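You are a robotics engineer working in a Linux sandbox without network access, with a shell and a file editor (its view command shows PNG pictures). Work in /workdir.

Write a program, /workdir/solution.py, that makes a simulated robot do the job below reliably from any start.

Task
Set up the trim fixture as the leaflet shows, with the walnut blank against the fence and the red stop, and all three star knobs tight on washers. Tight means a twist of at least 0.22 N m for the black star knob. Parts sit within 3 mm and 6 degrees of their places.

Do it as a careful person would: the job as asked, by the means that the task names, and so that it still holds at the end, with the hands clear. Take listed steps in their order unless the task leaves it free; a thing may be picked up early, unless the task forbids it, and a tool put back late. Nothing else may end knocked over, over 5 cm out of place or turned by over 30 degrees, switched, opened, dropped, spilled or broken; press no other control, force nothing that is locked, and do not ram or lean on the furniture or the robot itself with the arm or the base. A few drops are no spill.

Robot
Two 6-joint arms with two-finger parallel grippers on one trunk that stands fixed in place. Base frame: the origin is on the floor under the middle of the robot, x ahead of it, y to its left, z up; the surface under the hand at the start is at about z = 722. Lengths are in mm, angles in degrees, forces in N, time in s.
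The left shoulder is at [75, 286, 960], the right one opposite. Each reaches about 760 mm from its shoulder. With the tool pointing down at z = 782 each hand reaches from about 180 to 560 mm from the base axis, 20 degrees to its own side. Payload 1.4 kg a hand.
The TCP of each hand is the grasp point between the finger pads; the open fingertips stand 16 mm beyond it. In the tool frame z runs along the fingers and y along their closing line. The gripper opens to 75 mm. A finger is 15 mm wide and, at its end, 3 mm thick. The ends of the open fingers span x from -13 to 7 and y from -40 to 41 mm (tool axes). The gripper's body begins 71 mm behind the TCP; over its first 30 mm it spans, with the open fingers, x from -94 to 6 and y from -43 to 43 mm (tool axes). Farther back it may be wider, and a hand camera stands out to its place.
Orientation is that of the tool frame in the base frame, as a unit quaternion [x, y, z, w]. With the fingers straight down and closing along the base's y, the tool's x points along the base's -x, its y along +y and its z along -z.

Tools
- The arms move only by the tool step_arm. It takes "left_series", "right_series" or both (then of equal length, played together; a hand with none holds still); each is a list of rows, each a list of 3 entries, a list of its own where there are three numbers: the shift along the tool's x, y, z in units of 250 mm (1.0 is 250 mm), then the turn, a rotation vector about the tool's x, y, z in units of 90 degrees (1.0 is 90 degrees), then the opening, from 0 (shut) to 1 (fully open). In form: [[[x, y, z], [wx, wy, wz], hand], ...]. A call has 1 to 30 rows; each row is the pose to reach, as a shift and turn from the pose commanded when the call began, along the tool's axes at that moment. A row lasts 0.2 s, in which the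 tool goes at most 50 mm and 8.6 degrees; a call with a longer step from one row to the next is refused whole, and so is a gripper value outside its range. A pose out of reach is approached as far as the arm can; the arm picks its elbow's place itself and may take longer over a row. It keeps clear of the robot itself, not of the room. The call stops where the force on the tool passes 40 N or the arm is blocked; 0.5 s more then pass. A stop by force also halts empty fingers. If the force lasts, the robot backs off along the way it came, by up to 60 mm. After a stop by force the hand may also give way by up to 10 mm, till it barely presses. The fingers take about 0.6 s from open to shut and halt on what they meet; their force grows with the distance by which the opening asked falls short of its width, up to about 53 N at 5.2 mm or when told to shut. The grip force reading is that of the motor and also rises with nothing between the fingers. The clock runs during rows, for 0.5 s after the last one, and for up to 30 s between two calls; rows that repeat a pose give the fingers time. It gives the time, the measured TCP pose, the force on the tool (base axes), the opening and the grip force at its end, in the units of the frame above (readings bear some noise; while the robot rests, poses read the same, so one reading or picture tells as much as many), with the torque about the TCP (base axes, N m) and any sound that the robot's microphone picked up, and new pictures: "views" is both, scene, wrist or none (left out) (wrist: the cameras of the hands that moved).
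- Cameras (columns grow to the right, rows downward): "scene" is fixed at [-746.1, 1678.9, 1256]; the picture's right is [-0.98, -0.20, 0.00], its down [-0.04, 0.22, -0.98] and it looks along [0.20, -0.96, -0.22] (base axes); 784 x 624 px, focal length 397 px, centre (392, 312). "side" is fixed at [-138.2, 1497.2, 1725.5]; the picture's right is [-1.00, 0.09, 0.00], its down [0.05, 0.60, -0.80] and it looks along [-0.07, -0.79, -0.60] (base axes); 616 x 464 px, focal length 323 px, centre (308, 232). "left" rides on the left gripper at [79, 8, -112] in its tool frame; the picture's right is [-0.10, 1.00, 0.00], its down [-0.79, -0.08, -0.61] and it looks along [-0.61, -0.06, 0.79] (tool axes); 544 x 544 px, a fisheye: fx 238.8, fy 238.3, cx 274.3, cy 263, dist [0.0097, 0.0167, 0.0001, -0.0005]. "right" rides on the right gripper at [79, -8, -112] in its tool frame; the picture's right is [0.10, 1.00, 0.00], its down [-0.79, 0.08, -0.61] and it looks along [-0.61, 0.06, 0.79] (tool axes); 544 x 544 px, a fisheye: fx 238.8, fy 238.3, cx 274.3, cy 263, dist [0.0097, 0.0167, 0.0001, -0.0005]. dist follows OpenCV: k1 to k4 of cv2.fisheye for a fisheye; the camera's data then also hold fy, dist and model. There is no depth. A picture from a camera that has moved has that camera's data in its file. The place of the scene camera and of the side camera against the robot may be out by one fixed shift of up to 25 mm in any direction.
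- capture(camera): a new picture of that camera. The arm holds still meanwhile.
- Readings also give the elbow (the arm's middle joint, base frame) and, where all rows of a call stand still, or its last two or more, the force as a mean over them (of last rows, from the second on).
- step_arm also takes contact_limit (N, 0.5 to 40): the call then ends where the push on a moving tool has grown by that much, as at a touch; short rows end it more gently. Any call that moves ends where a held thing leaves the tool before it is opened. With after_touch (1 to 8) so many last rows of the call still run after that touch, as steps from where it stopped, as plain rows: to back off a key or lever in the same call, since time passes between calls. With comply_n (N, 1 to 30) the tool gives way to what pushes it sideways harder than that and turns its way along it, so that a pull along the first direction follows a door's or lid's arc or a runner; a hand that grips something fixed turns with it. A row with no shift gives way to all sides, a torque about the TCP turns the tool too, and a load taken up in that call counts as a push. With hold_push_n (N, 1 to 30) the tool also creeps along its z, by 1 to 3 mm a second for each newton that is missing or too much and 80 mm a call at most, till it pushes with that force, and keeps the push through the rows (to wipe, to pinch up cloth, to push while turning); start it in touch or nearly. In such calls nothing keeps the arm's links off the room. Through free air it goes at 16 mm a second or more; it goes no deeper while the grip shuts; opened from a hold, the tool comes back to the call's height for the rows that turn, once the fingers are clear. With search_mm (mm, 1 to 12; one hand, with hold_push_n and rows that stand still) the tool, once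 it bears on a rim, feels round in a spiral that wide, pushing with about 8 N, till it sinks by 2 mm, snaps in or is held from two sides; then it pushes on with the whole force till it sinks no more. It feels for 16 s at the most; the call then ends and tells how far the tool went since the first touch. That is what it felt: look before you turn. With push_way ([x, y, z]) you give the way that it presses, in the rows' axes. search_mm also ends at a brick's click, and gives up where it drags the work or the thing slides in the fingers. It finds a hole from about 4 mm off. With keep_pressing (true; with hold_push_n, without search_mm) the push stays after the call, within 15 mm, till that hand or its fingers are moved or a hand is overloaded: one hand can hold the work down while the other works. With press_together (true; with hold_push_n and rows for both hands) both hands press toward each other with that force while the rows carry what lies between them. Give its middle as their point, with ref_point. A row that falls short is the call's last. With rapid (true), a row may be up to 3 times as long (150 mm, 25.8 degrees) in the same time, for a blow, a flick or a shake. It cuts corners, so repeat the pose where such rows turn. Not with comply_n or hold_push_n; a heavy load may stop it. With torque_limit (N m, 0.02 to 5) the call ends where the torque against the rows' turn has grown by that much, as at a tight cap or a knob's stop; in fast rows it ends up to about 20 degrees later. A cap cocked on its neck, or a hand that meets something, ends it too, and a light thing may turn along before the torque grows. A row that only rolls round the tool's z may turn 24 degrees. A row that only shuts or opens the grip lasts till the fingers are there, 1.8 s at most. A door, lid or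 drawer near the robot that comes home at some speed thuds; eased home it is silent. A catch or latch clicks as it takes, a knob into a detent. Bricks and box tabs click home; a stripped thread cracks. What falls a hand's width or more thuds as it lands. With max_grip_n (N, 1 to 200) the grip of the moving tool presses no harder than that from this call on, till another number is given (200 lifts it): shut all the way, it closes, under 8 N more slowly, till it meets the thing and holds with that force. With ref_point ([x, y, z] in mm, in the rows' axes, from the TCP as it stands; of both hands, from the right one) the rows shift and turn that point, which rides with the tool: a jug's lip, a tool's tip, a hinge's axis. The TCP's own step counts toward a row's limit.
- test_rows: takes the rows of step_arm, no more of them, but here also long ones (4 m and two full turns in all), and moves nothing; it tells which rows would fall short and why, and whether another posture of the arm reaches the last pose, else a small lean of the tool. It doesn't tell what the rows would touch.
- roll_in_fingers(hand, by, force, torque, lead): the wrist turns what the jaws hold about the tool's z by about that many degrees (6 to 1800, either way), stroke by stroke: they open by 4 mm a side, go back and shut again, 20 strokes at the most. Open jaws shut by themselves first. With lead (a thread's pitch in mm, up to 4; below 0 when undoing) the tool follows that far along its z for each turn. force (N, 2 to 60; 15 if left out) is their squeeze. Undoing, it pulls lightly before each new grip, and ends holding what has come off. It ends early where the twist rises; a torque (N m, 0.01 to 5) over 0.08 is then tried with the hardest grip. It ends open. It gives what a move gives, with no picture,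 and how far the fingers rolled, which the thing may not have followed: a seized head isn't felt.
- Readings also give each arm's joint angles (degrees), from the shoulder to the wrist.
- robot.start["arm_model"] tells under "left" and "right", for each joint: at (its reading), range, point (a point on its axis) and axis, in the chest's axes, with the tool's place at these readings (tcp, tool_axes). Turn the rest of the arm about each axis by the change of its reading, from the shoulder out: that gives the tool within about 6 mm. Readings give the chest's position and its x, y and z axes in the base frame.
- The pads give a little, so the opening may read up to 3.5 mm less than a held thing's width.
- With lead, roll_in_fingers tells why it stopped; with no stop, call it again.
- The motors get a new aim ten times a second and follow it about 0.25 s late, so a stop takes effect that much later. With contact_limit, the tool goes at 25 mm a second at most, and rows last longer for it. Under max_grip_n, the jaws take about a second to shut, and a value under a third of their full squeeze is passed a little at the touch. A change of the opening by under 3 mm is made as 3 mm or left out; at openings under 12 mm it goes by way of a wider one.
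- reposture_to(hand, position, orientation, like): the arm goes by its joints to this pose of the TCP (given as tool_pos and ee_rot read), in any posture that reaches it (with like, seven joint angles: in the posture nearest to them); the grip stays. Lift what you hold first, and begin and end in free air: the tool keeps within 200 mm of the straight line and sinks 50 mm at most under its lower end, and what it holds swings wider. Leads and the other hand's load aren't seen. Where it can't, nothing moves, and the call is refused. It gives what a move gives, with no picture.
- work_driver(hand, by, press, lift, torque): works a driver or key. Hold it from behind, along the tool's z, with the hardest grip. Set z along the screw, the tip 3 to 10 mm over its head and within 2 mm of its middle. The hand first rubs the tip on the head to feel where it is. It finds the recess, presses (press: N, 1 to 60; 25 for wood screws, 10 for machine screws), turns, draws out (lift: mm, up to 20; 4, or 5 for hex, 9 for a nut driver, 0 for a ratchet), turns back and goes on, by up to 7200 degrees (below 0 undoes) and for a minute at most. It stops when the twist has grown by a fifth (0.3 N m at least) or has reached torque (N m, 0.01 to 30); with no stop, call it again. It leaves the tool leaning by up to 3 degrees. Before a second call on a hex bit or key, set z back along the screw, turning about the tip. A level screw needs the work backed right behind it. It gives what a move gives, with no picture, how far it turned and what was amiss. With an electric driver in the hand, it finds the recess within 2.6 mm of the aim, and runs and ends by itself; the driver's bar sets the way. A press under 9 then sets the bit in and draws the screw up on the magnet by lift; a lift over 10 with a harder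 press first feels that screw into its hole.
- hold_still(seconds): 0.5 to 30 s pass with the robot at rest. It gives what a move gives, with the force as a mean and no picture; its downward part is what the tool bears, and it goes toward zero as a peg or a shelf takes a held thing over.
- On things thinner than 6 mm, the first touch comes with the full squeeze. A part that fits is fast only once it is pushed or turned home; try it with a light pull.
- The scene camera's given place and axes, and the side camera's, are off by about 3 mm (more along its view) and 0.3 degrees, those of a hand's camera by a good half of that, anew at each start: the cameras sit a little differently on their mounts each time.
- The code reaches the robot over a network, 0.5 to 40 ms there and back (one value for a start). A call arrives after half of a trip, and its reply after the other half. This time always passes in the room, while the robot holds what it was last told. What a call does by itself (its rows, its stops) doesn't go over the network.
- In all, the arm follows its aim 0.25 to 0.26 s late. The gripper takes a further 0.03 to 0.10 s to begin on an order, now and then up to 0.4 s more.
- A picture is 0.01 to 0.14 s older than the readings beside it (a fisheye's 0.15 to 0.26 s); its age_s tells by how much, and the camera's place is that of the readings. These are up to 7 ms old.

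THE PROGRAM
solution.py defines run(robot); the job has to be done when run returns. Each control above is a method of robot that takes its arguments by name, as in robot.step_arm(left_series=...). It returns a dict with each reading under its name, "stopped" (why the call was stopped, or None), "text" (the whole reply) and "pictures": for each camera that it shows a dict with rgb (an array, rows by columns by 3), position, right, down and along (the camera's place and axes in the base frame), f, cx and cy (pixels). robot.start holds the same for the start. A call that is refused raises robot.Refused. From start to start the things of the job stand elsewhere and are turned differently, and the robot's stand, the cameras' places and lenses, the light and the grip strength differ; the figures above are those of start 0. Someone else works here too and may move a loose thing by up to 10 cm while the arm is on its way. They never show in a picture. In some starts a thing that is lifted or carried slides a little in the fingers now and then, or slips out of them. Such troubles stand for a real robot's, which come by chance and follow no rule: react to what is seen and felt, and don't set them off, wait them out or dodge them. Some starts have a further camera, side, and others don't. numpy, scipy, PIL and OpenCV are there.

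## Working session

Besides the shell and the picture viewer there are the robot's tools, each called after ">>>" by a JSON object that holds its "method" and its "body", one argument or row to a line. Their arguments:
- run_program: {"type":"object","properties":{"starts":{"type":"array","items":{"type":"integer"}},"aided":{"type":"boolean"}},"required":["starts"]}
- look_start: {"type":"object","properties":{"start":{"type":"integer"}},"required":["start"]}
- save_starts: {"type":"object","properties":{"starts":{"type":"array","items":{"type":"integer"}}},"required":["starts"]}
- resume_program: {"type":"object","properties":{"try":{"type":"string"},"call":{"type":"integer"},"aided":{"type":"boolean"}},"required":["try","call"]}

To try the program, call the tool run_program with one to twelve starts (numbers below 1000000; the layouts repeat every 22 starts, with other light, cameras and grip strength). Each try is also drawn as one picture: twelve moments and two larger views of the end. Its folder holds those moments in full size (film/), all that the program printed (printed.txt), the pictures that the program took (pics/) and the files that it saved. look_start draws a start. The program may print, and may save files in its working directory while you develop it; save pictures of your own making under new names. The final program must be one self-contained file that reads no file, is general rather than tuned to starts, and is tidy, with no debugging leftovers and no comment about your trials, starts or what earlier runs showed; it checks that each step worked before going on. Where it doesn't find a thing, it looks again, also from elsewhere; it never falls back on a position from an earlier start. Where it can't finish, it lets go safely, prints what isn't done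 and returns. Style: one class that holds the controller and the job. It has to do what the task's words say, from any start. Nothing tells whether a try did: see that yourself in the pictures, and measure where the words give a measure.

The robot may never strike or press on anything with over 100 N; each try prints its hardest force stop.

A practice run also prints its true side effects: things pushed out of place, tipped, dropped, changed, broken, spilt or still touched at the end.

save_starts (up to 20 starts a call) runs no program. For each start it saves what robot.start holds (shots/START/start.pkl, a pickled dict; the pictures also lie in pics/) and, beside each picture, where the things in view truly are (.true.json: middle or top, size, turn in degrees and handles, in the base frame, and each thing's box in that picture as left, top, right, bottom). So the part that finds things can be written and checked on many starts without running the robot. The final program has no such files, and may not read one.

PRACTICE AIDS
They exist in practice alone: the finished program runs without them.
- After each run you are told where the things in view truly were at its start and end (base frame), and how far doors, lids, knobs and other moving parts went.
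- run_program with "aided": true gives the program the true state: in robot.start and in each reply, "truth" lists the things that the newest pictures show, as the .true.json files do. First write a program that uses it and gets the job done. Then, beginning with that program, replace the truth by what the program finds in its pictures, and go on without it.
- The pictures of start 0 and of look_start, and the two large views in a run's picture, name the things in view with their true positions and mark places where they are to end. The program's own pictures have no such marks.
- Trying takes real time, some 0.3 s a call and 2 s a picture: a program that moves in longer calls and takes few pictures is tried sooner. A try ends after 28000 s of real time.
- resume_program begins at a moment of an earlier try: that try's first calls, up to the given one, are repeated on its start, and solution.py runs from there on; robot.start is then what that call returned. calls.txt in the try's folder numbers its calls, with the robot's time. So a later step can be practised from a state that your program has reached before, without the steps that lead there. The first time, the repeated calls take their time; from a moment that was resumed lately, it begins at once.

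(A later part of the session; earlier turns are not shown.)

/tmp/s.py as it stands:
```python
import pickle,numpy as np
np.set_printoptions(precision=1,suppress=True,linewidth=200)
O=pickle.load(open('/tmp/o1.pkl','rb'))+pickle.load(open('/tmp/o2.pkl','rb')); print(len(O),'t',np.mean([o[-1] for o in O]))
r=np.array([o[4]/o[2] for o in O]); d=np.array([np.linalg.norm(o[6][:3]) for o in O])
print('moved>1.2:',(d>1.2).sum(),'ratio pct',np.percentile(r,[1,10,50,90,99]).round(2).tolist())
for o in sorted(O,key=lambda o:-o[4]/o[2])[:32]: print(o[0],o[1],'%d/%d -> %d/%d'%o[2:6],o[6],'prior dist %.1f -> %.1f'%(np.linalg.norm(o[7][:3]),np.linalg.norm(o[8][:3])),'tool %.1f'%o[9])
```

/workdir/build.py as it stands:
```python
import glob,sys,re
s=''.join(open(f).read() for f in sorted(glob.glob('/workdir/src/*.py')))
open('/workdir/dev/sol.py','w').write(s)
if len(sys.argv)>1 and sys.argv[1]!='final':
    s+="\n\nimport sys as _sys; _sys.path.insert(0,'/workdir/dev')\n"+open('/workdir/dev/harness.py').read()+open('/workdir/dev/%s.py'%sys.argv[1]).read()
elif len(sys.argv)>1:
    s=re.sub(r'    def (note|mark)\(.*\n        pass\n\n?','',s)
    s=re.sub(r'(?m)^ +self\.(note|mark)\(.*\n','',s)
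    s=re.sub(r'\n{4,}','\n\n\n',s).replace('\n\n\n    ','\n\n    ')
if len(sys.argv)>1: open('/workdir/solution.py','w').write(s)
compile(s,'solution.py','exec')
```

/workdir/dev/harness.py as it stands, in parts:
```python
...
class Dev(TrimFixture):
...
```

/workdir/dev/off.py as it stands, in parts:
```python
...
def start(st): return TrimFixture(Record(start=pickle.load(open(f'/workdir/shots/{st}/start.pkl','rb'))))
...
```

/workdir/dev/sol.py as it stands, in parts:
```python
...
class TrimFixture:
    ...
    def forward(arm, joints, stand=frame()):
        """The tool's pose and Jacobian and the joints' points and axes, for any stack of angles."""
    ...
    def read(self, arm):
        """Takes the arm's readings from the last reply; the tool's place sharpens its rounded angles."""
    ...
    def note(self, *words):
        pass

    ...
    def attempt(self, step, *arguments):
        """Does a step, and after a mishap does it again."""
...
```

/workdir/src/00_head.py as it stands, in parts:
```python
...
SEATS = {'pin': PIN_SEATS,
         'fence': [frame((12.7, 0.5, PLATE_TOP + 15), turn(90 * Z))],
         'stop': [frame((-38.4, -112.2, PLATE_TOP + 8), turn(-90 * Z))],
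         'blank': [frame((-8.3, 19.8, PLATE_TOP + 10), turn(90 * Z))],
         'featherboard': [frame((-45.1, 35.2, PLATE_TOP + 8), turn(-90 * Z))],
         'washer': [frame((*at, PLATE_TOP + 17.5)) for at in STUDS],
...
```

```bash
cd /workdir && cat > dev/e8.py <<'E'
def run(robot):
    t=robot.start['time']
    src,n,st=('035_start1063',6,1063) if abs(t-745)<10 else ('035_start1063',8,1063) if abs(t-924)<10 else ('025_start306',8,306)
    c=Dev(robot,'/workdir/runs/%s/ck_%d.pkl'%(src,n)); c.st=st; c.failures=[]; c.retries=0
    for a in c.arms: c.read(a); a.opening=a.width; a.held=None; a.aim=c.forward(a,a.joints).pose
    try:
        for k in range(n-6,3): c.attempt(c.fit,'washer',SEATS['washer'][k])
    except Exception: c.note(traceback.format_exc()); print(traceback.format_exc()[-200:])
    c.note('END t=%.0f real=%.0f cpu=%.0f'%(c.reply['time'],time.time()-c.t0,time.process_time()))
E
python3 build.py e8; awk '$2>1138 && $2<1150' runs/025_start306/calls.txt
```

```text
637 1138.6 s step_arm
638 1140.8 s step_arm
639 1143.2 s step_arm
640 1143.9 s step_arm
641 1144.7 s reposture_to
642 1145.7 s hold_still
643 1146.4 s reposture_to
644 1147.5 s hold_still
```

>>> {"method": "resume_program", "body": {
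  "try": "034_start1063",
  "call": 493
}}

```text
start 1063: the program ran to its end; ended at 1018 s after 61 calls; force stops 0; side effects: none; picture: runs/036_start1063/film.png
truly, at the start (base frame, mm): brass dowel pin middle [460.0, -233.0, 759.0], turned -90.0 degrees; brass dowel pin middle [460.0, -277.0, 759.0], turned -90.0 degrees; beech fence bar middle [535.0, 302.0, 749.0], turned 177.0 degrees; red stop block middle [663.0, -144.0, 742.0], turned 56.0 degrees; walnut edging blank middle [545.0, 355.0, 744.0], turned 0.0 degrees; yellow featherboard middle [511.0, 474.0, 742.0], turned -36.0 degrees; thick steel washer middle [460.0, -172.0, 743.0], turned -90.0 degrees; thick steel washer middle [515.0, -172.0, 743.0], turned -90.0 degrees; thick steel washer middle [570.0, -172.0, 743.0], turned -90.0 degrees; black star knob middle [387.0, -112.0, 746.0], turned -99.0 degrees; black star knob middle [530.0, -245.0, 746.0], turned 0.0 degrees; black star knob middle [599.0, -272.0, 746.0], turned 127.0 degrees; studded fixture plate middle [510.0, 90.0, 759.0], turned -90.0 degrees; fixture parts board middle [545.0, 90.0, 735.0], turned -90.0 degrees
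truly, at the end (base frame, mm): brass dowel pin middle [558.0, 190.0, 764.0], turned -60.0 degrees; brass dowel pin middle [558.0, -10.0, 764.0], turned 119.0 degrees; beech fence bar middle [558.0, 90.0, 766.0], turned -90.0 degrees; red stop block middle [507.0, -22.0, 759.0], turned -90.0 degrees; walnut edging blank middle [537.0, 110.0, 761.0], turned -90.0 degrees; yellow featherboard middle [500.0, 125.0, 759.0], turned -90.0 degrees; thick steel washer middle [494.0, -22.0, 768.0], turned -127.0 degrees; thick steel washer middle [486.0, 169.0, 768.0], turned -60.0 degrees; thick steel washer middle [486.0, 80.0, 768.0], turned -64.0 degrees; black star knob middle [387.0, -112.0, 746.0], turned -99.0 degrees; black star knob middle [530.0, -245.0, 746.0], turned 0.0 degrees; black star knob middle [599.0, -272.0, 746.0], turned 127.0 degrees; studded fixture plate middle [510.0, 90.0, 759.0], turned -90.0 degrees; fixture parts board middle [545.0, 90.0, 735.0], turned -90.0 degrees; trim fixture leaflet middle [820.0, 90.0, 855.0], turned -90.0 degrees
```

>>> {"method": "resume_program", "body": {
  "try": "034_start1063",
  "call": 391
}}

```text
start 1063: the program ran to its end; ended at 960 s after 132 calls; force stops 0; side effects: none; picture: runs/037_start1063/film.png
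truly, at the start (base frame, mm): brass dowel pin middle [460.0, -233.0, 759.0], turned -90.0 degrees; brass dowel pin middle [460.0, -277.0, 759.0], turned -90.0 degrees; beech fence bar middle [535.0, 302.0, 749.0], turned 177.0 degrees; red stop block middle [663.0, -144.0, 742.0], turned 56.0 degrees; walnut edging blank middle [545.0, 355.0, 744.0], turned 0.0 degrees; yellow featherboard middle [511.0, 474.0, 742.0], turned -36.0 degrees; thick steel washer middle [460.0, -172.0, 743.0], turned -90.0 degrees; thick steel washer middle [515.0, -172.0, 743.0], turned -90.0 degrees; thick steel washer middle [570.0, -172.0, 743.0], turned -90.0 degrees; black star knob middle [387.0, -112.0, 746.0], turned -99.0 degrees; black star knob middle [530.0, -245.0, 746.0], turned 0.0 degrees; black star knob middle [599.0, -272.0, 746.0], turned 127.0 degrees; studded fixture plate middle [510.0, 90.0, 759.0], turned -90.0 degrees; fixture parts board middle [545.0, 90.0, 735.0], turned -90.0 degrees
truly, at the end (base frame, mm): brass dowel pin middle [558.0, 190.0, 764.0], turned -60.0 degrees; beech fence bar middle [558.0, 90.0, 766.0], turned -90.0 degrees; red stop block middle [507.0, -22.0, 759.0], turned -90.0 degrees; walnut edging blank middle [537.0, 110.0, 761.0], turned -90.0 degrees; yellow featherboard middle [500.0, 125.0, 759.0], turned -90.0 degrees; thick steel washer middle [486.0, 170.0, 768.0], turned -117.0 degrees; thick steel washer middle [486.0, 79.0, 768.0], turned -61.0 degrees; thick steel washer middle [493.0, -22.0, 768.0], turned -77.0 degrees; black star knob middle [387.0, -112.0, 746.0], turned -99.0 degrees; black star knob middle [530.0, -245.0, 746.0], turned 0.0 degrees; black star knob middle [599.0, -272.0, 746.0], turned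 127.0 degrees; studded fixture plate middle [510.0, 90.0, 759.0], turned -90.0 degrees; fixture parts board middle [545.0, 90.0, 735.0], turned -90.0 degrees; trim fixture leaflet middle [820.0, 90.0, 855.0], turned -90.0 degrees
Trying again, since the right arm was stopped: stopped in row 10 (right hand): the held thing left the tool; the commanded pose is now the measured one.
```

```bash
cd /workdir && grep -v "refine\|  view\|truth" runs/037_start1063/log.txt | cut -c1-170 | head -40; echo; grep -v "  view\|truth" runs/036_start1063/log.txt | cut -c1-170 | sed -n '/fetch/,$p' | grep -v "refine" | head -30;  grep -h "MISHAP.*left the tool" -B3 runs/03[25]_*/log.txt | cut -c1-110 | grep -v "  view" | head -24
```

```text
443 fetch washer [ -85.1 -262.3   25. ] [(np.float64(0.52), [-85.0, -262.2, 21.3])]
443 PLAN washer right 10.82 1.0 2
445 hover washer 0.44
449 gripped 22.8 [-0.3 -0.8 -0.3 -0.1  0.5 -0.2]
454 MISHAP the right arm was stopped: stopped in row 10 (right hand): the held thing left the tool; the commanded pose is now the measured one
464 fetch washer [-215.2  -84.7   25. ] [(np.float64(0.39), [-181.0, -98.3, 1.4])]
464 PLAN washer left 6.05 2.86 1
467 hover washer 0.53
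469 gripped 22.4 [ 0.7 -0.6 -0.2 -0.  -0.1  0.1]
471 lean 0.0 5
475 line 0 [ 2.3 -0.3  0.   0.2 -0.2 -0.2] 4.92
477 line 1 [ 0.3 -0.1  0.   0.5  0.1  1. ] 4.78
479 entered [ -0.7   0.7 -10.5   0.1   0.3   0.4] [ 1.8 -0.3 -0.8]
482 SEAT washer 0.67 [-0.2 -0.1 -0.6  0.2 -0.1 -0. ]
491 fetch washer [ -30.1 -262.3   25. ] [(np.float64(0.54), [-29.9, -262.1, 21.3])]
491 PLAN washer right 6.54 0.51 1
493 hover washer 0.34
498 gripped 22.0 [ 1.   0.4 -0.   0.5 -0.2  0. ]
500 lean 0.0 5
504 line 0 [ 1.1  4.   0.   0.5 -0.4  0.3] 2.59
509 line 1 [ 0.6  0.8  0.  -0.1 -0.2 -1.4] 3.23
514 line 2 [-0.5 -0.5  0.   0.  -0.1 -2.3] 3.05
519 line 3 [-0.   0.6  0.   0.1  0.  -2.2] 2.9
521 sunk [ 0.7 -0.1 -0.1  0.1 -0.  -0.1] [-0.6 -0.6 -0.4]
522 entered [  0.6   0.1 -12.3   0.1   0.   -0.1] [-1.   0.  -0.3]
525 SEAT washer 0.44 [ 0.4 -0.3 -0.4 -0.6  0.3 -0. ]
533 fetch washer [  24.9 -261.9   25. ] [(np.float64(0.43), [25.2, -262.1, 21.3])]
533 PLAN washer right 4.64 1.26 1
535 hover washer 0.4
540 gripped 22.0 [ 0.   0.4  0.2 -0.1 -0.  -0.1]
542 lean 0.0 5
546 line 0 [ 1.7  2.5  0.   0.2 -0.6  0.3] 4.25
551 line 1 [ 0.3  0.5  0.  -0.5 -0.1 -0. ] 4.54
556 line 2 [ 0.7  0.5  0.  -0.4 -0.3 -0.4] 4.47
560 line 3 [ 0.1  0.1  0.  -0.5 -0.1 -1.1] 4.66
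562 sunk [ 0.5  0.2  0.2  0.1 -0.2 -0.2] [1.7 0.4 0.7]
563 entered [  0.4   0.3 -11.6  -0.    0.1  -0.2] [ 1.   2.1 -0.3]
566 SEAT washer 0.49 [-0.  -0.1 -0.6  0.2 -0.6  0. ]
566 END t=960 real=182 cpu=9

528 fetch washer [  24.9 -261.9   25. ] [(np.float64(0.45), [-89.0, -251.7, 17.6])]
528 PLAN washer right 6.43 2.96 1
530 hover washer 0.34
534 gripped 22.8 [ 0.3 -0.2 -1.1  0.1 -0.   0.1]
536 lean 0.0 5
540 line 0 [ 1.8  1.9  0.   0.1 -0.2  0.2] 5.91
542 line 1 [-0.3  0.2  0.  -0.3  0.3  0.2] 6.08
544 entered [ 0.3 -0.1 -1.   0.1  0.1 -0.2] [1.6 0.6 1.5]
546 line 0 [ 2.4  1.8  4.5  0.4 -1.1  0.2] 0.04
551 line 1 [ 0.3  0.2  0.  -0.1 -0.2 -0.5] 5.56
553 entered [-0.3 -0.3 -1.   0.2  0.1 -0.2] [ 0.3 -0.1  2.5]
555 line 0 [ 4.3  1.9  5.1  0.4 -1.2  0.2] -0.56
560 line 1 [ 0.2 -0.5  0.  -0.2  0.  -0.6] 5.09
562 line 2 [-0.1  0.1  0.  -0.   0.2 -1.3] 5.09
564 entered [ 0.3 -0.8 -1.1 -0.1  0.1 -0.1] [-0.1  0.2  3.5]
566 line 0 [ 3.8  4.1  4.3  0.6 -1.1  0.1] 0.24
571 line 1 [ 1.5 -0.   0.  -0.6 -0.3 -0.1] 4.4
575 line 2 [-0.1 -0.2  0.  -0.5  0.1 -1.2] 4.6
577 sunk [ 0.9  0.6 -0.   0.2 -0.2 -0.1] [ 0.5 -0.4 -0.6]
578 entered [  1.5   0.1 -11.8   0.3  -0.5  -0.1] [ 0.2  1.  -0.8]
581 SEAT washer 0.52 [-0.  -0.1 -0.5  0.5 -0.5  0. ]
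581 END t=1018 real=146 cpu=4
837 gripped 39.4 [-0.4 -0.3 -0.5  0.4  0.3 -0.4]
838   refine knob 17/72 [ 0.1 -1.1  0.  -0.  -0.2 -0.2] at [-226.2 -320.6   14.8]
842 MISHAP the right arm was stopped: stopped in row 9 (right hand): the held thing left the tool; the command
--
442 gripped 34.2 [-0.   0.2  0.8 -0.2  0.3  0.1]
443   refine knob 15/49 [ 0.3 -0.3 -0.   0.1  0.   0.1] at [-127.2 -203.4   23.8]
446 MISHAP the left arm was stopped: stopped in row 9 (left hand): the held thing left the tool; the commanded
--
486   refine knob 13/47 [ 0.  -0.2 -0.   0.1  0.  -0.1] at [-214.  -144.6   12.2]
487 lean 0.0 7.4
490 MISHAP the left arm was stopped: stopped in row 9 (left hand): the held thing left the tool; the commanded
--
718 gripped 39.2 [-1.2 -0.2  0.  -0.1  0.3  0.1]
719   refine knob 13/82 [-0.1 -0.3  0.   0.  -0.1 -0. ] at [  80.4 -414.8   15.1]
723 MISHAP the right arm was stopped: stopped in row 21 (right hand): the held thing left the tool; the comman
--
980 gripped 39.2 [ 0.2 -0.4 -0.1 -0.1  0.  -0.2]
981   refine knob 11/64 [ 0.  -0.3  0.1  0.1  0.  -0. ] at [-213.5 -321.6   17.6]
985 MISHAP the left arm was stopped: stopped in row 15 (left hand): the held thing left the tool; the commande
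--
313 gripped 11.0 [ 0.2 -0.2  0.9  0.2 -0.2  0. ]
314   refine blank 34/56 [ 0.   0.7 -0.  -0.4 -0.1 -0.5] at [ -0.1 265.7  22.9]
318 MISHAP the left arm was stopped: stopped in row 8 (left hand): the held thing left the tool; the commanded
```

```bash
cd /workdir && python3 build.py final && cp solution.py final_v3.py && cp -r src src_after037 && awk 'length>120' solution.py | wc -l && diff final_v2.py solution.py
```

```text
0
148d147
< 
218a218
> WASHER_TIPS = np.array([(x, y, 16) for x in (-8, 0, 7) for y in (-16, -12.5, 12.5, 16)])
917c917,918
<                 unusual = leaning + (kind == 'fence' and abs(pose[2, 2]) < 0.5)
---
>                 sunk = kind == 'washer' and self.clearance(ground, part.pose, extruded(circle(10), 0, 0)) < -3
>                 unusual = leaning + (kind == 'fence' and abs(pose[2, 2]) < 0.5) + 2 * sunk
1089c1090,1094
<         stations = [self.station(starts, grips, grounds, self.wariness(starts[:, None] @ grips.poses)),
---
>         picks = starts[:, None] @ grips.poses
>         risk = self.wariness(picks)
>         if kind == 'washer':
>             risk = risk + 6 * (self.clearance(self.relief(0, [part]), picks, WASHER_TIPS) < -2)
>         stations = [self.station(starts, grips, grounds, risk),
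1199a1205,1206
>         if part.kind == 'washer':
>             tool = raised(tool, -self.bite(part, tool))
1212a1220,1225
> 
>     def bite(self, washer, tool):
>         """How much deeper the fingertips go, where there is room and after a miss, so as not to shut over it."""
>         wanted = carry(tool, WASHER_TIPS)[:, 2].min() - washer.pose[2, 3] + 5
>         room = self.clearance(self.relief(0, [washer]), tool, WASHER_TIPS)
>         return np.clip(min(wanted, room + washer.tries - 1), 0, 3)
```

>>> {"method": "run_program", "body": {
  "starts": [2007,2009,2015,2017,2016,2004,2005,2008,2010,2011,2013,2014]
}}

```text
start 2007: the program ran to its end; ended at 2482 s after 1202 calls; force stops 0; side effects: none; picture: runs/038_start2007/film.png
truly, at the start (base frame, mm): brass dowel pin middle [460.0, -283.0, 759.0], turned -90.0 degrees; brass dowel pin middle [460.0, -327.0, 759.0], turned -90.0 degrees; beech fence bar middle [545.0, 245.0, 749.0], turned 0.0 degrees; red stop block middle [606.0, -156.0, 742.0], turned 84.0 degrees; walnut edging blank middle [545.0, 305.0, 744.0], turned 0.0 degrees; yellow featherboard middle [630.0, 413.0, 742.0], turned -59.0 degrees; thick steel washer middle [460.0, -222.0, 743.0], turned -90.0 degrees; thick steel washer middle [515.0, -222.0, 743.0], turned -90.0 degrees; thick steel washer middle [570.0, -222.0, 743.0], turned -90.0 degrees; black star knob middle [365.0, -151.0, 739.0], turned 80.0 degrees; black star knob middle [532.0, -315.0, 746.0], turned -86.0 degrees; black star knob middle [642.0, -278.0, 746.0], turned 6.0 degrees; studded fixture plate middle [510.0, 40.0, 759.0], turned -90.0 degrees; fixture parts board middle [545.0, 40.0, 735.0], turned -90.0 degrees
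truly, at the end (base frame, mm): brass dowel pin middle [557.0, -60.0, 764.0], turned -59.0 degrees; beech fence bar middle [557.0, 40.0, 766.0], turned 90.0 degrees; red stop block middle [506.0, -73.0, 759.0], turned -91.0 degrees; walnut edging blank middle [536.0, 59.0, 761.0], turned -90.0 degrees; yellow featherboard middle [500.0, 75.0, 759.0], turned -90.0 degrees; thick steel washer middle [486.0, 119.0, 768.0], turned -63.0 degrees; thick steel washer middle [485.0, 29.0, 768.0], turned -61.0 degrees; thick steel washer middle [493.0, -73.0, 768.0], turned -77.0 degrees; black star knob middle [486.0, 119.0, 782.0], turned 35.0 degrees; black star knob middle [494.0, -73.0, 782.0], turned -32.0 degrees; black star knob middle [486.0, 29.0, 782.0], turned 28.0 degrees
Trying again, since the knob is no longer where it was.
The trim fixture is set up.

start 2009: the program ran to its end; ended at 2190 s after 1082 calls; force stops 0; side effects: none; picture: runs/038_start2009/film.png
truly, at the start (base frame, mm): brass dowel pin middle [460.0, -233.0, 759.0], turned -90.0 degrees; brass dowel pin middle [460.0, -277.0, 759.0], turned -90.0 degrees; beech fence bar middle [535.0, 302.0, 749.0], turned 177.0 degrees; red stop block middle [663.0, -144.0, 742.0], turned 56.0 degrees; walnut edging blank middle [545.0, 355.0, 744.0], turned 0.0 degrees; yellow featherboard middle [511.0, 474.0, 742.0], turned -36.0 degrees; black star knob middle [387.0, -112.0, 746.0], turned -99.0 degrees; black star knob middle [530.0, -245.0, 746.0], turned 0.0 degrees; black star knob middle [599.0, -272.0, 746.0], turned 127.0 degrees; studded fixture plate middle [510.0, 90.0, 759.0], turned -90.0 degrees; fixture parts board middle [545.0, 90.0, 735.0],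 turned -90.0 degrees
truly, at the end (base frame, mm): brass dowel pin middle [557.0, 190.0, 764.0], turned -57.0 degrees; beech fence bar middle [557.0, 91.0, 766.0], turned -90.0 degrees; red stop block middle [506.0, -22.0, 759.0], turned -90.0 degrees; walnut edging blank middle [536.0, 110.0, 761.0], turned -90.0 degrees; yellow featherboard middle [500.0, 126.0, 759.0], turned -90.0 degrees; thick steel washer middle [485.0, 80.0, 768.0], turned -61.0 degrees; thick steel washer middle [493.0, -22.0, 768.0], turned -76.0 degrees; black star knob middle [486.0, 170.0, 782.0], turned -88.0 degrees; black star knob middle [486.0, 80.0, 782.0], turned 45.0 degrees; black star knob middle [494.0, -22.0, 782.0], turned 148.0 degrees
Trying again, since the pin is no longer where it was.
The trim fixture is set up.

start 2015: the program ran to its end; ended at 2154 s after 1042 calls; force stops 0; side effects: none; picture: runs/038_start2015/film.png
truly, at the start (base frame, mm): brass dowel pin middle [460.0, -283.0, 759.0], turned -90.0 degrees; brass dowel pin middle [460.0, -327.0, 759.0], turned -90.0 degrees; beech fence bar middle [545.0, 245.0, 749.0], turned 0.0 degrees; red stop block middle [639.0, 145.0, 742.0], turned 108.0 degrees; walnut edging blank middle [614.0, 362.0, 744.0], turned 0.0 degrees; yellow featherboard middle [480.0, 422.0, 742.0], turned -9.0 degrees; thick steel washer middle [460.0, -222.0, 743.0], turned -90.0 degrees; thick steel washer middle [515.0, -222.0, 743.0], turned -90.0 degrees; thick steel washer middle [570.0, -222.0, 743.0], turned -90.0 degrees; black star knob middle [428.0, -157.0, 746.0], turned 176.0 degrees; black star knob middle [507.0, -300.0, 746.0], turned 21.0 degrees; black star knob middle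 [626.0, -339.0, 746.0], turned 112.0 degrees; studded fixture plate middle [510.0, 40.0, 759.0], turned -90.0 degrees; fixture parts board middle [545.0, 40.0, 735.0], turned -90.0 degrees
truly, at the end (base frame, mm): brass dowel pin middle [556.0, -60.0, 764.0], turned -58.0 degrees; beech fence bar middle [556.0, 40.0, 766.0], turned 90.0 degrees; red stop block middle [505.0, -72.0, 759.0], turned -90.0 degrees; walnut edging blank middle [535.0, 60.0, 761.0], turned -90.0 degrees; yellow featherboard middle [499.0, 75.0, 759.0], turned -90.0 degrees; thick steel washer middle [485.0, 119.0, 768.0], turned -62.0 degrees; thick steel washer middle [484.0, 30.0, 768.0], turned -62.0 degrees; thick steel washer middle [493.0, -72.0, 768.0], turned -77.0 degrees; black star knob middle [485.0, 120.0, 782.0], turned -145.0 degrees; black star knob middle [485.0, 30.0, 782.0], turned 29.0 degrees; black star knob middle [493.0, -72.0, 782.0], turned 154.0 degrees
The trim fixture is set up.

start 2017: the program ran to its end; ended at 1978 s after 983 calls; force stops 0; side effects: none; picture: runs/038_start2017/film.png
truly, at the start (base frame, mm): brass dowel pin middle [460.0, -233.0, 759.0], turned -90.0 degrees; brass dowel pin middle [460.0, -277.0, 759.0], turned -90.0 degrees; beech fence bar middle [545.0, 295.0, 749.0], turned 0.0 degrees; red stop block middle [647.0, 6.0, 742.0], turned 51.0 degrees; walnut edging blank middle [545.0, 355.0, 744.0], turned 0.0 degrees; yellow featherboard middle [589.0, 457.0, 742.0], turned 55.0 degrees; thick steel washer middle [460.0, -172.0, 743.0], turned -90.0 degrees; thick steel washer middle [515.0, -172.0, 743.0], turned -90.0 degrees; thick steel washer middle [570.0, -172.0, 743.0], turned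 -90.0 degrees; black star knob middle [499.0, -107.0, 746.0], turned -66.0 degrees; black star knob middle [538.0, -231.0, 746.0], turned -27.0 degrees; black star knob middle [607.0, -275.0, 746.0], turned -54.0 degrees; studded fixture plate middle [510.0, 90.0, 759.0], turned -90.0 degrees; fixture parts board middle [545.0, 90.0, 735.0], turned -90.0 degrees
truly, at the end (base frame, mm): brass dowel pin middle [557.0, 190.0, 764.0], turned -30.0 degrees; beech fence bar middle [557.0, 90.0, 766.0], turned 90.0 degrees; red stop block middle [506.0, -22.0, 759.0], turned -90.0 degrees; walnut edging blank middle [536.0, 110.0, 761.0], turned -90.0 degrees; yellow featherboard middle [500.0, 126.0, 759.0], turned -90.0 degrees; thick steel washer middle [485.0, 170.0, 768.0], turned -76.0 degrees; thick steel washer middle [485.0, 80.0, 768.0], turned -62.0 degrees; thick steel washer middle [494.0, -23.0, 768.0], turned -76.0 degrees; black star knob middle [485.0, 170.0, 782.0], turned -28.0 degrees; black star knob middle [485.0, 80.0, 782.0], turned -15.0 degrees; black star knob middle [493.0, -22.0, 782.0], turned -26.0 degrees; studded fixture plate middle [509.0, 90.0, 759.0], turned -90.0 degrees
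The trim fixture is set up.

start 2016: the program ran to its end; ended at 2603 s after 1286 calls; force stops 0; side effects: none; picture: runs/038_start2016/film.png
truly, at the start (base frame, mm): brass dowel pin middle [460.0, -183.0, 759.0], turned -90.0 degrees; brass dowel pin middle [460.0, -227.0, 759.0], turned -90.0 degrees; beech fence bar middle [545.0, 345.0, 749.0], turned 0.0 degrees; red stop block middle [652.0, 124.0, 742.0], turned -71.0 degrees; walnut edging blank middle [545.0, 405.0, 744.0], turned 0.0 degrees; yellow featherboard middle [501.0, 533.0, 742.0], turned -105.0 degrees; thick steel washer middle [460.0, -122.0, 743.0], turned -90.0 degrees; thick steel washer middle [515.0, -122.0, 743.0], turned -90.0 degrees; thick steel washer middle [570.0, -122.0, 743.0], turned -90.0 degrees; black star knob middle [366.0, -54.0, 737.0], turned -138.0 degrees; black star knob middle [510.0, -195.0, 746.0], turned 57.0 degrees; black star knob middle [629.0, -239.0, 746.0], turned -25.0 degrees
truly, at the end (base frame, mm): brass dowel pin middle [558.0, 40.0, 764.0], turned -57.0 degrees; brass dowel pin middle [558.0, 240.0, 764.0], turned -34.0 degrees; beech fence bar middle [558.0, 141.0, 766.0], turned 90.0 degrees; red stop block middle [507.0, 28.0, 759.0], turned -90.0 degrees; walnut edging blank middle [537.0, 162.0, 761.0], turned -90.0 degrees; yellow featherboard middle [501.0, 175.0, 759.0], turned -90.0 degrees; thick steel washer middle [486.0, 221.0, 768.0], turned -76.0 degrees; thick steel washer middle [487.0, 130.0, 768.0], turned -67.0 degrees; thick steel washer middle [494.0, 28.0, 768.0], turned -62.0 degrees; black star knob middle [487.0, 221.0, 782.0], turned -130.0 degrees; black star knob middle [486.0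, 131.0, 782.0], turned 142.0 degrees; black star knob middle [494.0, 29.0, 782.0], turned -31.0 degrees; studded fixture plate middle [510.0, 141.0, 759.0], turned -90.0 degrees
Trying again, since the right arm was stopped: stopped in row 8 (right hand): the held thing left the tool; the commanded pose is now the measured one.
Trying again, since the arm does not reach far enough with the fence.
Trying again, since the fence could not be lined up.
The trim fixture is set up.

start 2004: the program ran to its end; ended at 2146 s after 1019 calls; force stops 0; side effects: none; picture: runs/038_start2004/film.png
truly, at the start (base frame, mm): brass dowel pin middle [460.0, -183.0, 759.0], turned -90.0 degrees; brass dowel pin middle [460.0, -227.0, 759.0], turned -90.0 degrees; beech fence bar middle [545.0, 345.0, 749.0], turned 0.0 degrees; red stop block middle [687.0, 90.0, 742.0], turned 179.0 degrees; walnut edging blank middle [545.0, 405.0, 744.0], turned 0.0 degrees; yellow featherboard middle [572.0, 527.0, 742.0], turned -136.0 degrees; thick steel washer middle [460.0, -122.0, 743.0], turned -90.0 degrees; thick steel washer middle [515.0, -122.0, 743.0], turned -90.0 degrees; thick steel washer middle [570.0, -122.0, 743.0], turned -90.0 degrees; black star knob middle [367.0, -89.0, 739.0], turned 119.0 degrees; black star knob middle [539.0, -278.0, 737.0], turned -157.0 degrees; black star knob middle [636.0, -159.0, 746.0], turned 132.0 degrees; studded fixture plate middle [510.0, 140.0, 759.0], turned -90.0 degrees; fixture parts board middle [545.0, 140.0, 735.0], turned -90.0 degrees
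truly, at the end (base frame, mm): brass dowel pin middle [558.0, 240.0, 764.0], turned -58.0 degrees; brass dowel pin middle [557.0, 40.0, 764.0], turned -77.0 degrees; beech fence bar middle [557.0, 141.0, 766.0], turned -90.0 degrees; red stop block middle [506.0, 28.0, 759.0], turned -90.0 degrees; walnut edging blank middle [536.0, 160.0, 761.0], turned -90.0 degrees; yellow featherboard middle [500.0, 175.0, 759.0], turned -90.0 degrees; thick steel washer middle [485.0, 220.0, 768.0], turned -76.0 degrees; thick steel washer middle [485.0, 130.0, 768.0], turned -63.0 degrees; thick steel washer middle [493.0, 28.0, 768.0], turned -76.0 degrees; black star knob middle [486.0, 220.0, 782.0], turned 46.0 degrees; black star knob middle [494.0, 28.0, 782.0], turned 148.0 degrees; black star knob middle [486.0, 130.0, 782.0], turned -148.0 degrees; studded fixture plate middle [510.0, 140.0, 759.0], turned -90.0 degrees; fixture parts board middle [545.0, 140.0, 735.0], turned -90.0 degrees
The trim fixture is set up.

start 2005: the program ran to its end; ended at 2142 s after 1047 calls; force stops 0; side effects: none; picture: runs/038_start2005/film.png
truly, at the start (base frame, mm): brass dowel pin middle [460.0, -183.0, 759.0], turned -90.0 degrees; brass dowel pin middle [460.0, -227.0, 759.0], turned -90.0 degrees; beech fence bar middle [545.0, 345.0, 749.0], turned 0.0 degrees; red stop block middle [658.0, 142.0, 742.0], turned 87.0 degrees; walnut edging blank middle [590.0, 398.0, 744.0], turned -3.0 degrees; yellow featherboard middle [626.0, 514.0, 742.0], turned -107.0 degrees; thick steel washer middle [460.0, -122.0, 743.0], turned -90.0 degrees; thick steel washer middle [515.0, -122.0, 743.0], turned -90.0 degrees; thick steel washer middle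 [570.0, -122.0, 743.0], turned -90.0 degrees; black star knob middle [370.0, -90.0, 737.0], turned 34.0 degrees; black star knob middle [579.0, -271.0, 735.0], turned 163.0 degrees; black star knob middle [605.0, -195.0, 746.0], turned 0.0 degrees; studded fixture plate middle [510.0, 140.0, 759.0], turned -90.0 degrees; fixture parts board middle [545.0, 140.0, 735.0], turned -90.0 degrees
truly, at the end (base frame, mm): brass dowel pin middle [558.0, 241.0, 764.0], turned -44.0 degrees; brass dowel pin middle [557.0, 41.0, 764.0], turned -58.0 degrees; beech fence bar middle [557.0, 141.0, 766.0], turned -90.0 degrees; red stop block middle [506.0, 29.0, 759.0], turned -91.0 degrees; walnut edging blank middle [536.0, 161.0, 761.0], turned -90.0 degrees; yellow featherboard middle [500.0, 176.0, 759.0], turned -90.0 degrees; thick steel washer middle [486.0, 221.0, 768.0], turned -76.0 degrees; thick steel washer middle [485.0, 131.0, 768.0], turned -62.0 degrees; thick steel washer middle [493.0, 29.0, 768.0], turned -78.0 degrees; black star knob middle [486.0, 221.0, 782.0], turned 133.0 degrees; black star knob middle [493.0, 29.0, 782.0], turned -150.0 degrees; black star knob middle [486.0, 131.0, 782.0], turned 79.0 degrees; studded fixture plate middle [510.0, 141.0, 759.0], turned -90.0 degrees
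Trying again, since the blank is no longer where it was.
The trim fixture is set up.

start 2008: the program ran to its end; ended at 2188 s after 1082 calls; force stops 0; side effects: none; picture: runs/038_start2008/film.png
truly, at the start (base frame, mm): brass dowel pin middle [460.0, -83.0, 759.0], turned -90.0 degrees; brass dowel pin middle [460.0, -127.0, 759.0], turned -90.0 degrees; beech fence bar middle [545.0, 445.0, 749.0], turned 0.0 degrees; red stop block middle [621.0, 218.0, 742.0], turned 0.0 degrees; walnut edging blank middle [545.0, 505.0, 744.0], turned 0.0 degrees; yellow featherboard middle [598.0, 618.0, 742.0], turned 75.0 degrees; thick steel washer middle [460.0, -22.0, 743.0], turned -90.0 degrees; thick steel washer middle [515.0, -22.0, 743.0], turned -90.0 degrees; thick steel washer middle [570.0, -22.0, 743.0], turned -90.0 degrees; black star knob middle [390.0, 32.0, 746.0], turned -84.0 degrees; black star knob middle [514.0, -146.0, 746.0], turned -154.0 degrees; black star knob middle [618.0, -116.0, 746.0], turned 124.0 degrees; studded fixture plate middle [510.0, 240.0, 759.0], turned -90.0 degrees; fixture parts board middle [545.0, 240.0, 735.0], turned -90.0 degrees
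truly, at the end (base frame, mm): brass dowel pin middle [558.0, 341.0, 764.0], turned -46.0 degrees; brass dowel pin middle [558.0, 141.0, 764.0], turned -57.0 degrees; beech fence bar middle [558.0, 241.0, 766.0], turned -90.0 degrees; red stop block middle [507.0, 127.0, 759.0], turned -92.0 degrees; walnut edging blank middle [537.0, 259.0, 761.0], turned -90.0 degrees; yellow featherboard middle [501.0, 276.0, 759.0], turned -90.0 degrees; thick steel washer middle [486.0, 321.0, 768.0], turned 90.0 degrees; thick steel washer middle [486.0, 231.0, 768.0], turned -75.0 degrees; thick steel washer middle [495.0, 129.0, 768.0], turned -76.0 degrees; black star knob middle [487.0, 321.0, 782.0], turned -60.0 degrees; black star knob middle [494.0, 129.0, 782.0], turned -71.0 degrees; black star knob middle [487.0, 231.0, 782.0], turned -136.0 degrees; studded fixture plate middle [511.0, 240.0, 759.0], turned -90.0 degrees; fixture parts board middle [545.0, 240.0, 735.0], turned -90.0 degrees
The trim fixture is set up.

start 2010: the program ran to its end; ended at 2137 s after 1034 calls; force stops 0; side effects: none; picture: runs/038_start2010/film.png
truly, at the start (base frame, mm): brass dowel pin middle [460.0, -183.0, 759.0], turned -90.0 degrees; brass dowel pin middle [460.0, -227.0, 759.0], turned -90.0 degrees; beech fence bar middle [545.0, 345.0, 749.0], turned 0.0 degrees; red stop block middle [655.0, 4.0, 742.0], turned 142.0 degrees; walnut edging blank middle [545.0, 405.0, 744.0], turned 0.0 degrees; yellow featherboard middle [605.0, 546.0, 741.0], turned 48.0 degrees; thick steel washer middle [460.0, -122.0, 743.0], turned -90.0 degrees; thick steel washer middle [515.0, -122.0, 743.0], turned -90.0 degrees; black star knob middle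 [372.0, -69.0, 735.0], turned -25.0 degrees; black star knob middle [510.0, -236.0, 746.0], turned 60.0 degrees; black star knob middle [596.0, -243.0, 746.0], turned -169.0 degrees; studded fixture plate middle [510.0, 140.0, 759.0], turned -90.0 degrees; fixture parts board middle [545.0, 140.0, 735.0], turned -90.0 degrees
truly, at the end (base frame, mm): brass dowel pin middle [558.0, 240.0, 764.0], turned -47.0 degrees; brass dowel pin middle [558.0, 40.0, 764.0], turned -59.0 degrees; beech fence bar middle [557.0, 140.0, 766.0], turned 90.0 degrees; red stop block middle [507.0, 28.0, 759.0], turned -90.0 degrees; walnut edging blank middle [536.0, 160.0, 761.0], turned -90.0 degrees; yellow featherboard middle [500.0, 174.0, 759.0], turned -90.0 degrees; thick steel washer middle [486.0, 220.0, 768.0], turned -76.0 degrees; thick steel washer middle [485.0, 130.0, 768.0], turned -61.0 degrees; thick steel washer middle [494.0, 27.0, 768.0], turned -76.0 degrees; black star knob middle [486.0, 220.0, 782.0], turned -74.0 degrees; black star knob middle [486.0, 130.0, 782.0], turned 164.0 degrees; black star knob middle [494.0, 28.0, 782.0], turned -152.0 degrees; studded fixture plate middle [510.0, 140.0, 759.0], turned -90.0 degrees
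The trim fixture is set up.

start 2011: the program ran to its end; ended at 2177 s after 1081 calls; force stops 0; side effects: none; picture: runs/038_start2011/film.png
truly, at the start (base frame, mm): brass dowel pin middle [460.0, -133.0, 759.0], turned -90.0 degrees; brass dowel pin middle [460.0, -177.0, 759.0], turned -90.0 degrees; beech fence bar middle [545.0, 395.0, 749.0], turned 0.0 degrees; red stop block middle [678.0, -9.0, 742.0], turned -16.0 degrees; walnut edging blank middle [545.0, 455.0, 744.0], turned 0.0 degrees; yellow featherboard middle [640.0, 524.0, 742.0], turned -176.0 degrees; thick steel washer middle [460.0, -72.0, 743.0], turned -90.0 degrees; thick steel washer middle [515.0, -72.0, 743.0], turned -90.0 degrees; thick steel washer middle [570.0, -72.0, 743.0], turned -90.0 degrees; black star knob middle [394.0, -44.0, 746.0], turned -88.0 degrees; black star knob middle [551.0, -204.0, 746.0], turned -44.0 degrees; black star knob middle [638.0, -88.0, 746.0], turned -24.0 degrees; studded fixture plate middle [510.0, 190.0, 759.0], turned -90.0 degrees; fixture parts board middle [545.0, 190.0, 735.0], turned -90.0 degrees
truly, at the end (base frame, mm): brass dowel pin middle [558.0, 290.0, 764.0], turned -45.0 degrees; brass dowel pin middle [558.0, 90.0, 764.0], turned -57.0 degrees; beech fence bar middle [558.0, 190.0, 766.0], turned -90.0 degrees; red stop block middle [507.0, 78.0, 759.0], turned -90.0 degrees; walnut edging blank middle [537.0, 210.0, 761.0], turned -90.0 degrees; yellow featherboard middle [500.0, 225.0, 759.0], turned -90.0 degrees; thick steel washer middle [486.0, 271.0, 768.0], turned -60.0 degrees; thick steel washer middle [485.0, 181.0, 768.0], turned -56.0 degrees; thick steel washer middle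 [494.0, 78.0, 768.0], turned -75.0 degrees; black star knob middle [486.0, 270.0, 782.0], turned -71.0 degrees; black star knob middle [494.0, 78.0, 782.0], turned -15.0 degrees; black star knob middle [486.0, 180.0, 782.0], turned 44.0 degrees; studded fixture plate middle [510.0, 190.0, 759.0], turned -90.0 degrees; fixture parts board middle [545.0, 190.0, 735.0], turned -90.0 degrees
The trim fixture is set up.

start 2013: the program ran to its end; ended at 2224 s after 1086 calls; force stops 0; side effects: none; picture: runs/038_start2013/film.png
truly, at the start (base frame, mm): brass dowel pin middle [460.0, -183.0, 759.0], turned -90.0 degrees; brass dowel pin middle [460.0, -227.0, 759.0], turned -90.0 degrees; beech fence bar middle [545.0, 345.0, 749.0], turned 0.0 degrees; red stop block middle [680.0, 122.0, 742.0], turned -169.0 degrees; walnut edging blank middle [632.0, 408.0, 744.0], turned 176.0 degrees; yellow featherboard middle [544.0, 529.0, 742.0], turned -111.0 degrees; thick steel washer middle [460.0, -122.0, 743.0], turned -90.0 degrees; thick steel washer middle [515.0, -122.0, 743.0], turned -90.0 degrees; thick steel washer middle [570.0, -122.0, 743.0], turned -90.0 degrees; black star knob middle [418.0, -62.0, 746.0], turned -100.0 degrees; black star knob middle [556.0, -272.0, 735.0], turned -62.0 degrees; black star knob middle [625.0, -275.0, 737.0], turned -6.0 degrees; studded fixture plate middle [510.0, 140.0, 759.0], turned -90.0 degrees; fixture parts board middle [545.0, 140.0, 735.0], turned -90.0 degrees
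truly, at the end (base frame, mm): brass dowel pin middle [557.0, 240.0, 764.0], turned -57.0 degrees; brass dowel pin middle [557.0, 40.0, 764.0], turned -77.0 degrees; beech fence bar middle [557.0, 140.0, 766.0], turned -90.0 degrees; red stop block middle [506.0, 28.0, 759.0], turned -90.0 degrees; walnut edging blank middle [536.0, 161.0, 761.0], turned 90.0 degrees; yellow featherboard middle [500.0, 174.0, 759.0], turned -90.0 degrees; thick steel washer middle [485.0, 221.0, 768.0], turned -75.0 degrees; thick steel washer middle [486.0, 130.0, 768.0], turned -61.0 degrees; thick steel washer middle [493.0, 28.0, 768.0], turned -77.0 degrees; black star knob middle [486.0, 220.0, 782.0], turned -75.0 degrees; black star knob middle [486.0, 130.0, 782.0], turned 90.0 degrees; black star knob middle [493.0, 28.0, 782.0], turned 76.0 degrees; studded fixture plate middle [510.0, 140.0, 759.0], turned -90.0 degrees; fixture parts board middle [545.0, 140.0, 735.0], turned -90.0 degrees
The trim fixture is set up.

start 2014: the program ran to its end; ended at 1996 s after 965 calls; force stops 0; side effects: none; picture: runs/038_start2014/film.png
truly, at the start (base frame, mm): brass dowel pin middle [460.0, -183.0, 759.0], turned -90.0 degrees; brass dowel pin middle [460.0, -227.0, 759.0], turned -90.0 degrees; beech fence bar middle [545.0, 345.0, 749.0], turned 0.0 degrees; red stop block middle [644.0, -69.0, 742.0], turned -8.0 degrees; walnut edging blank middle [610.0, 393.0, 744.0], turned -178.0 degrees; yellow featherboard middle [492.0, 544.0, 741.0], turned 99.0 degrees; thick steel washer middle [460.0, -122.0, 743.0], turned -90.0 degrees; thick steel washer middle [515.0, -122.0, 743.0], turned -90.0 degrees; thick steel washer middle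 [570.0, -122.0, 743.0], turned -90.0 degrees; black star knob middle [470.0, -65.0, 746.0], turned 0.0 degrees; black star knob middle [516.0, -247.0, 746.0], turned -72.0 degrees; black star knob middle [566.0, -190.0, 746.0], turned -4.0 degrees; studded fixture plate middle [510.0, 140.0, 759.0], turned -90.0 degrees; fixture parts board middle [545.0, 140.0, 735.0], turned -90.0 degrees
truly, at the end (base frame, mm): brass dowel pin middle [557.0, 240.0, 764.0], turned -46.0 degrees; brass dowel pin middle [557.0, 40.0, 764.0], turned -78.0 degrees; beech fence bar middle [556.0, 140.0, 766.0], turned -90.0 degrees; red stop block middle [506.0, 28.0, 759.0], turned -90.0 degrees; walnut edging blank middle [535.0, 160.0, 761.0], turned 90.0 degrees; yellow featherboard middle [499.0, 175.0, 759.0], turned -90.0 degrees; thick steel washer middle [485.0, 221.0, 768.0], turned -61.0 degrees; thick steel washer middle [485.0, 130.0, 768.0], turned -75.0 degrees; thick steel washer middle [492.0, 28.0, 768.0], turned -62.0 degrees; black star knob middle [485.0, 220.0, 782.0], turned 39.0 degrees; black star knob middle [493.0, 28.0, 782.0], turned -31.0 degrees; black star knob middle [485.0, 130.0, 782.0], turned 84.0 degrees; studded fixture plate middle [509.0, 140.0, 759.0], turned -90.0 degrees; fixture parts board middle [545.0, 140.0, 735.0], turned -90.0 degrees
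The trim fixture is set up.
```

```bash
cd /workdir && cmp solution.py final_v3.py && cmp solution.py runs/038_start2007/solution.py && echo unchanged
```

```text
unchanged
```

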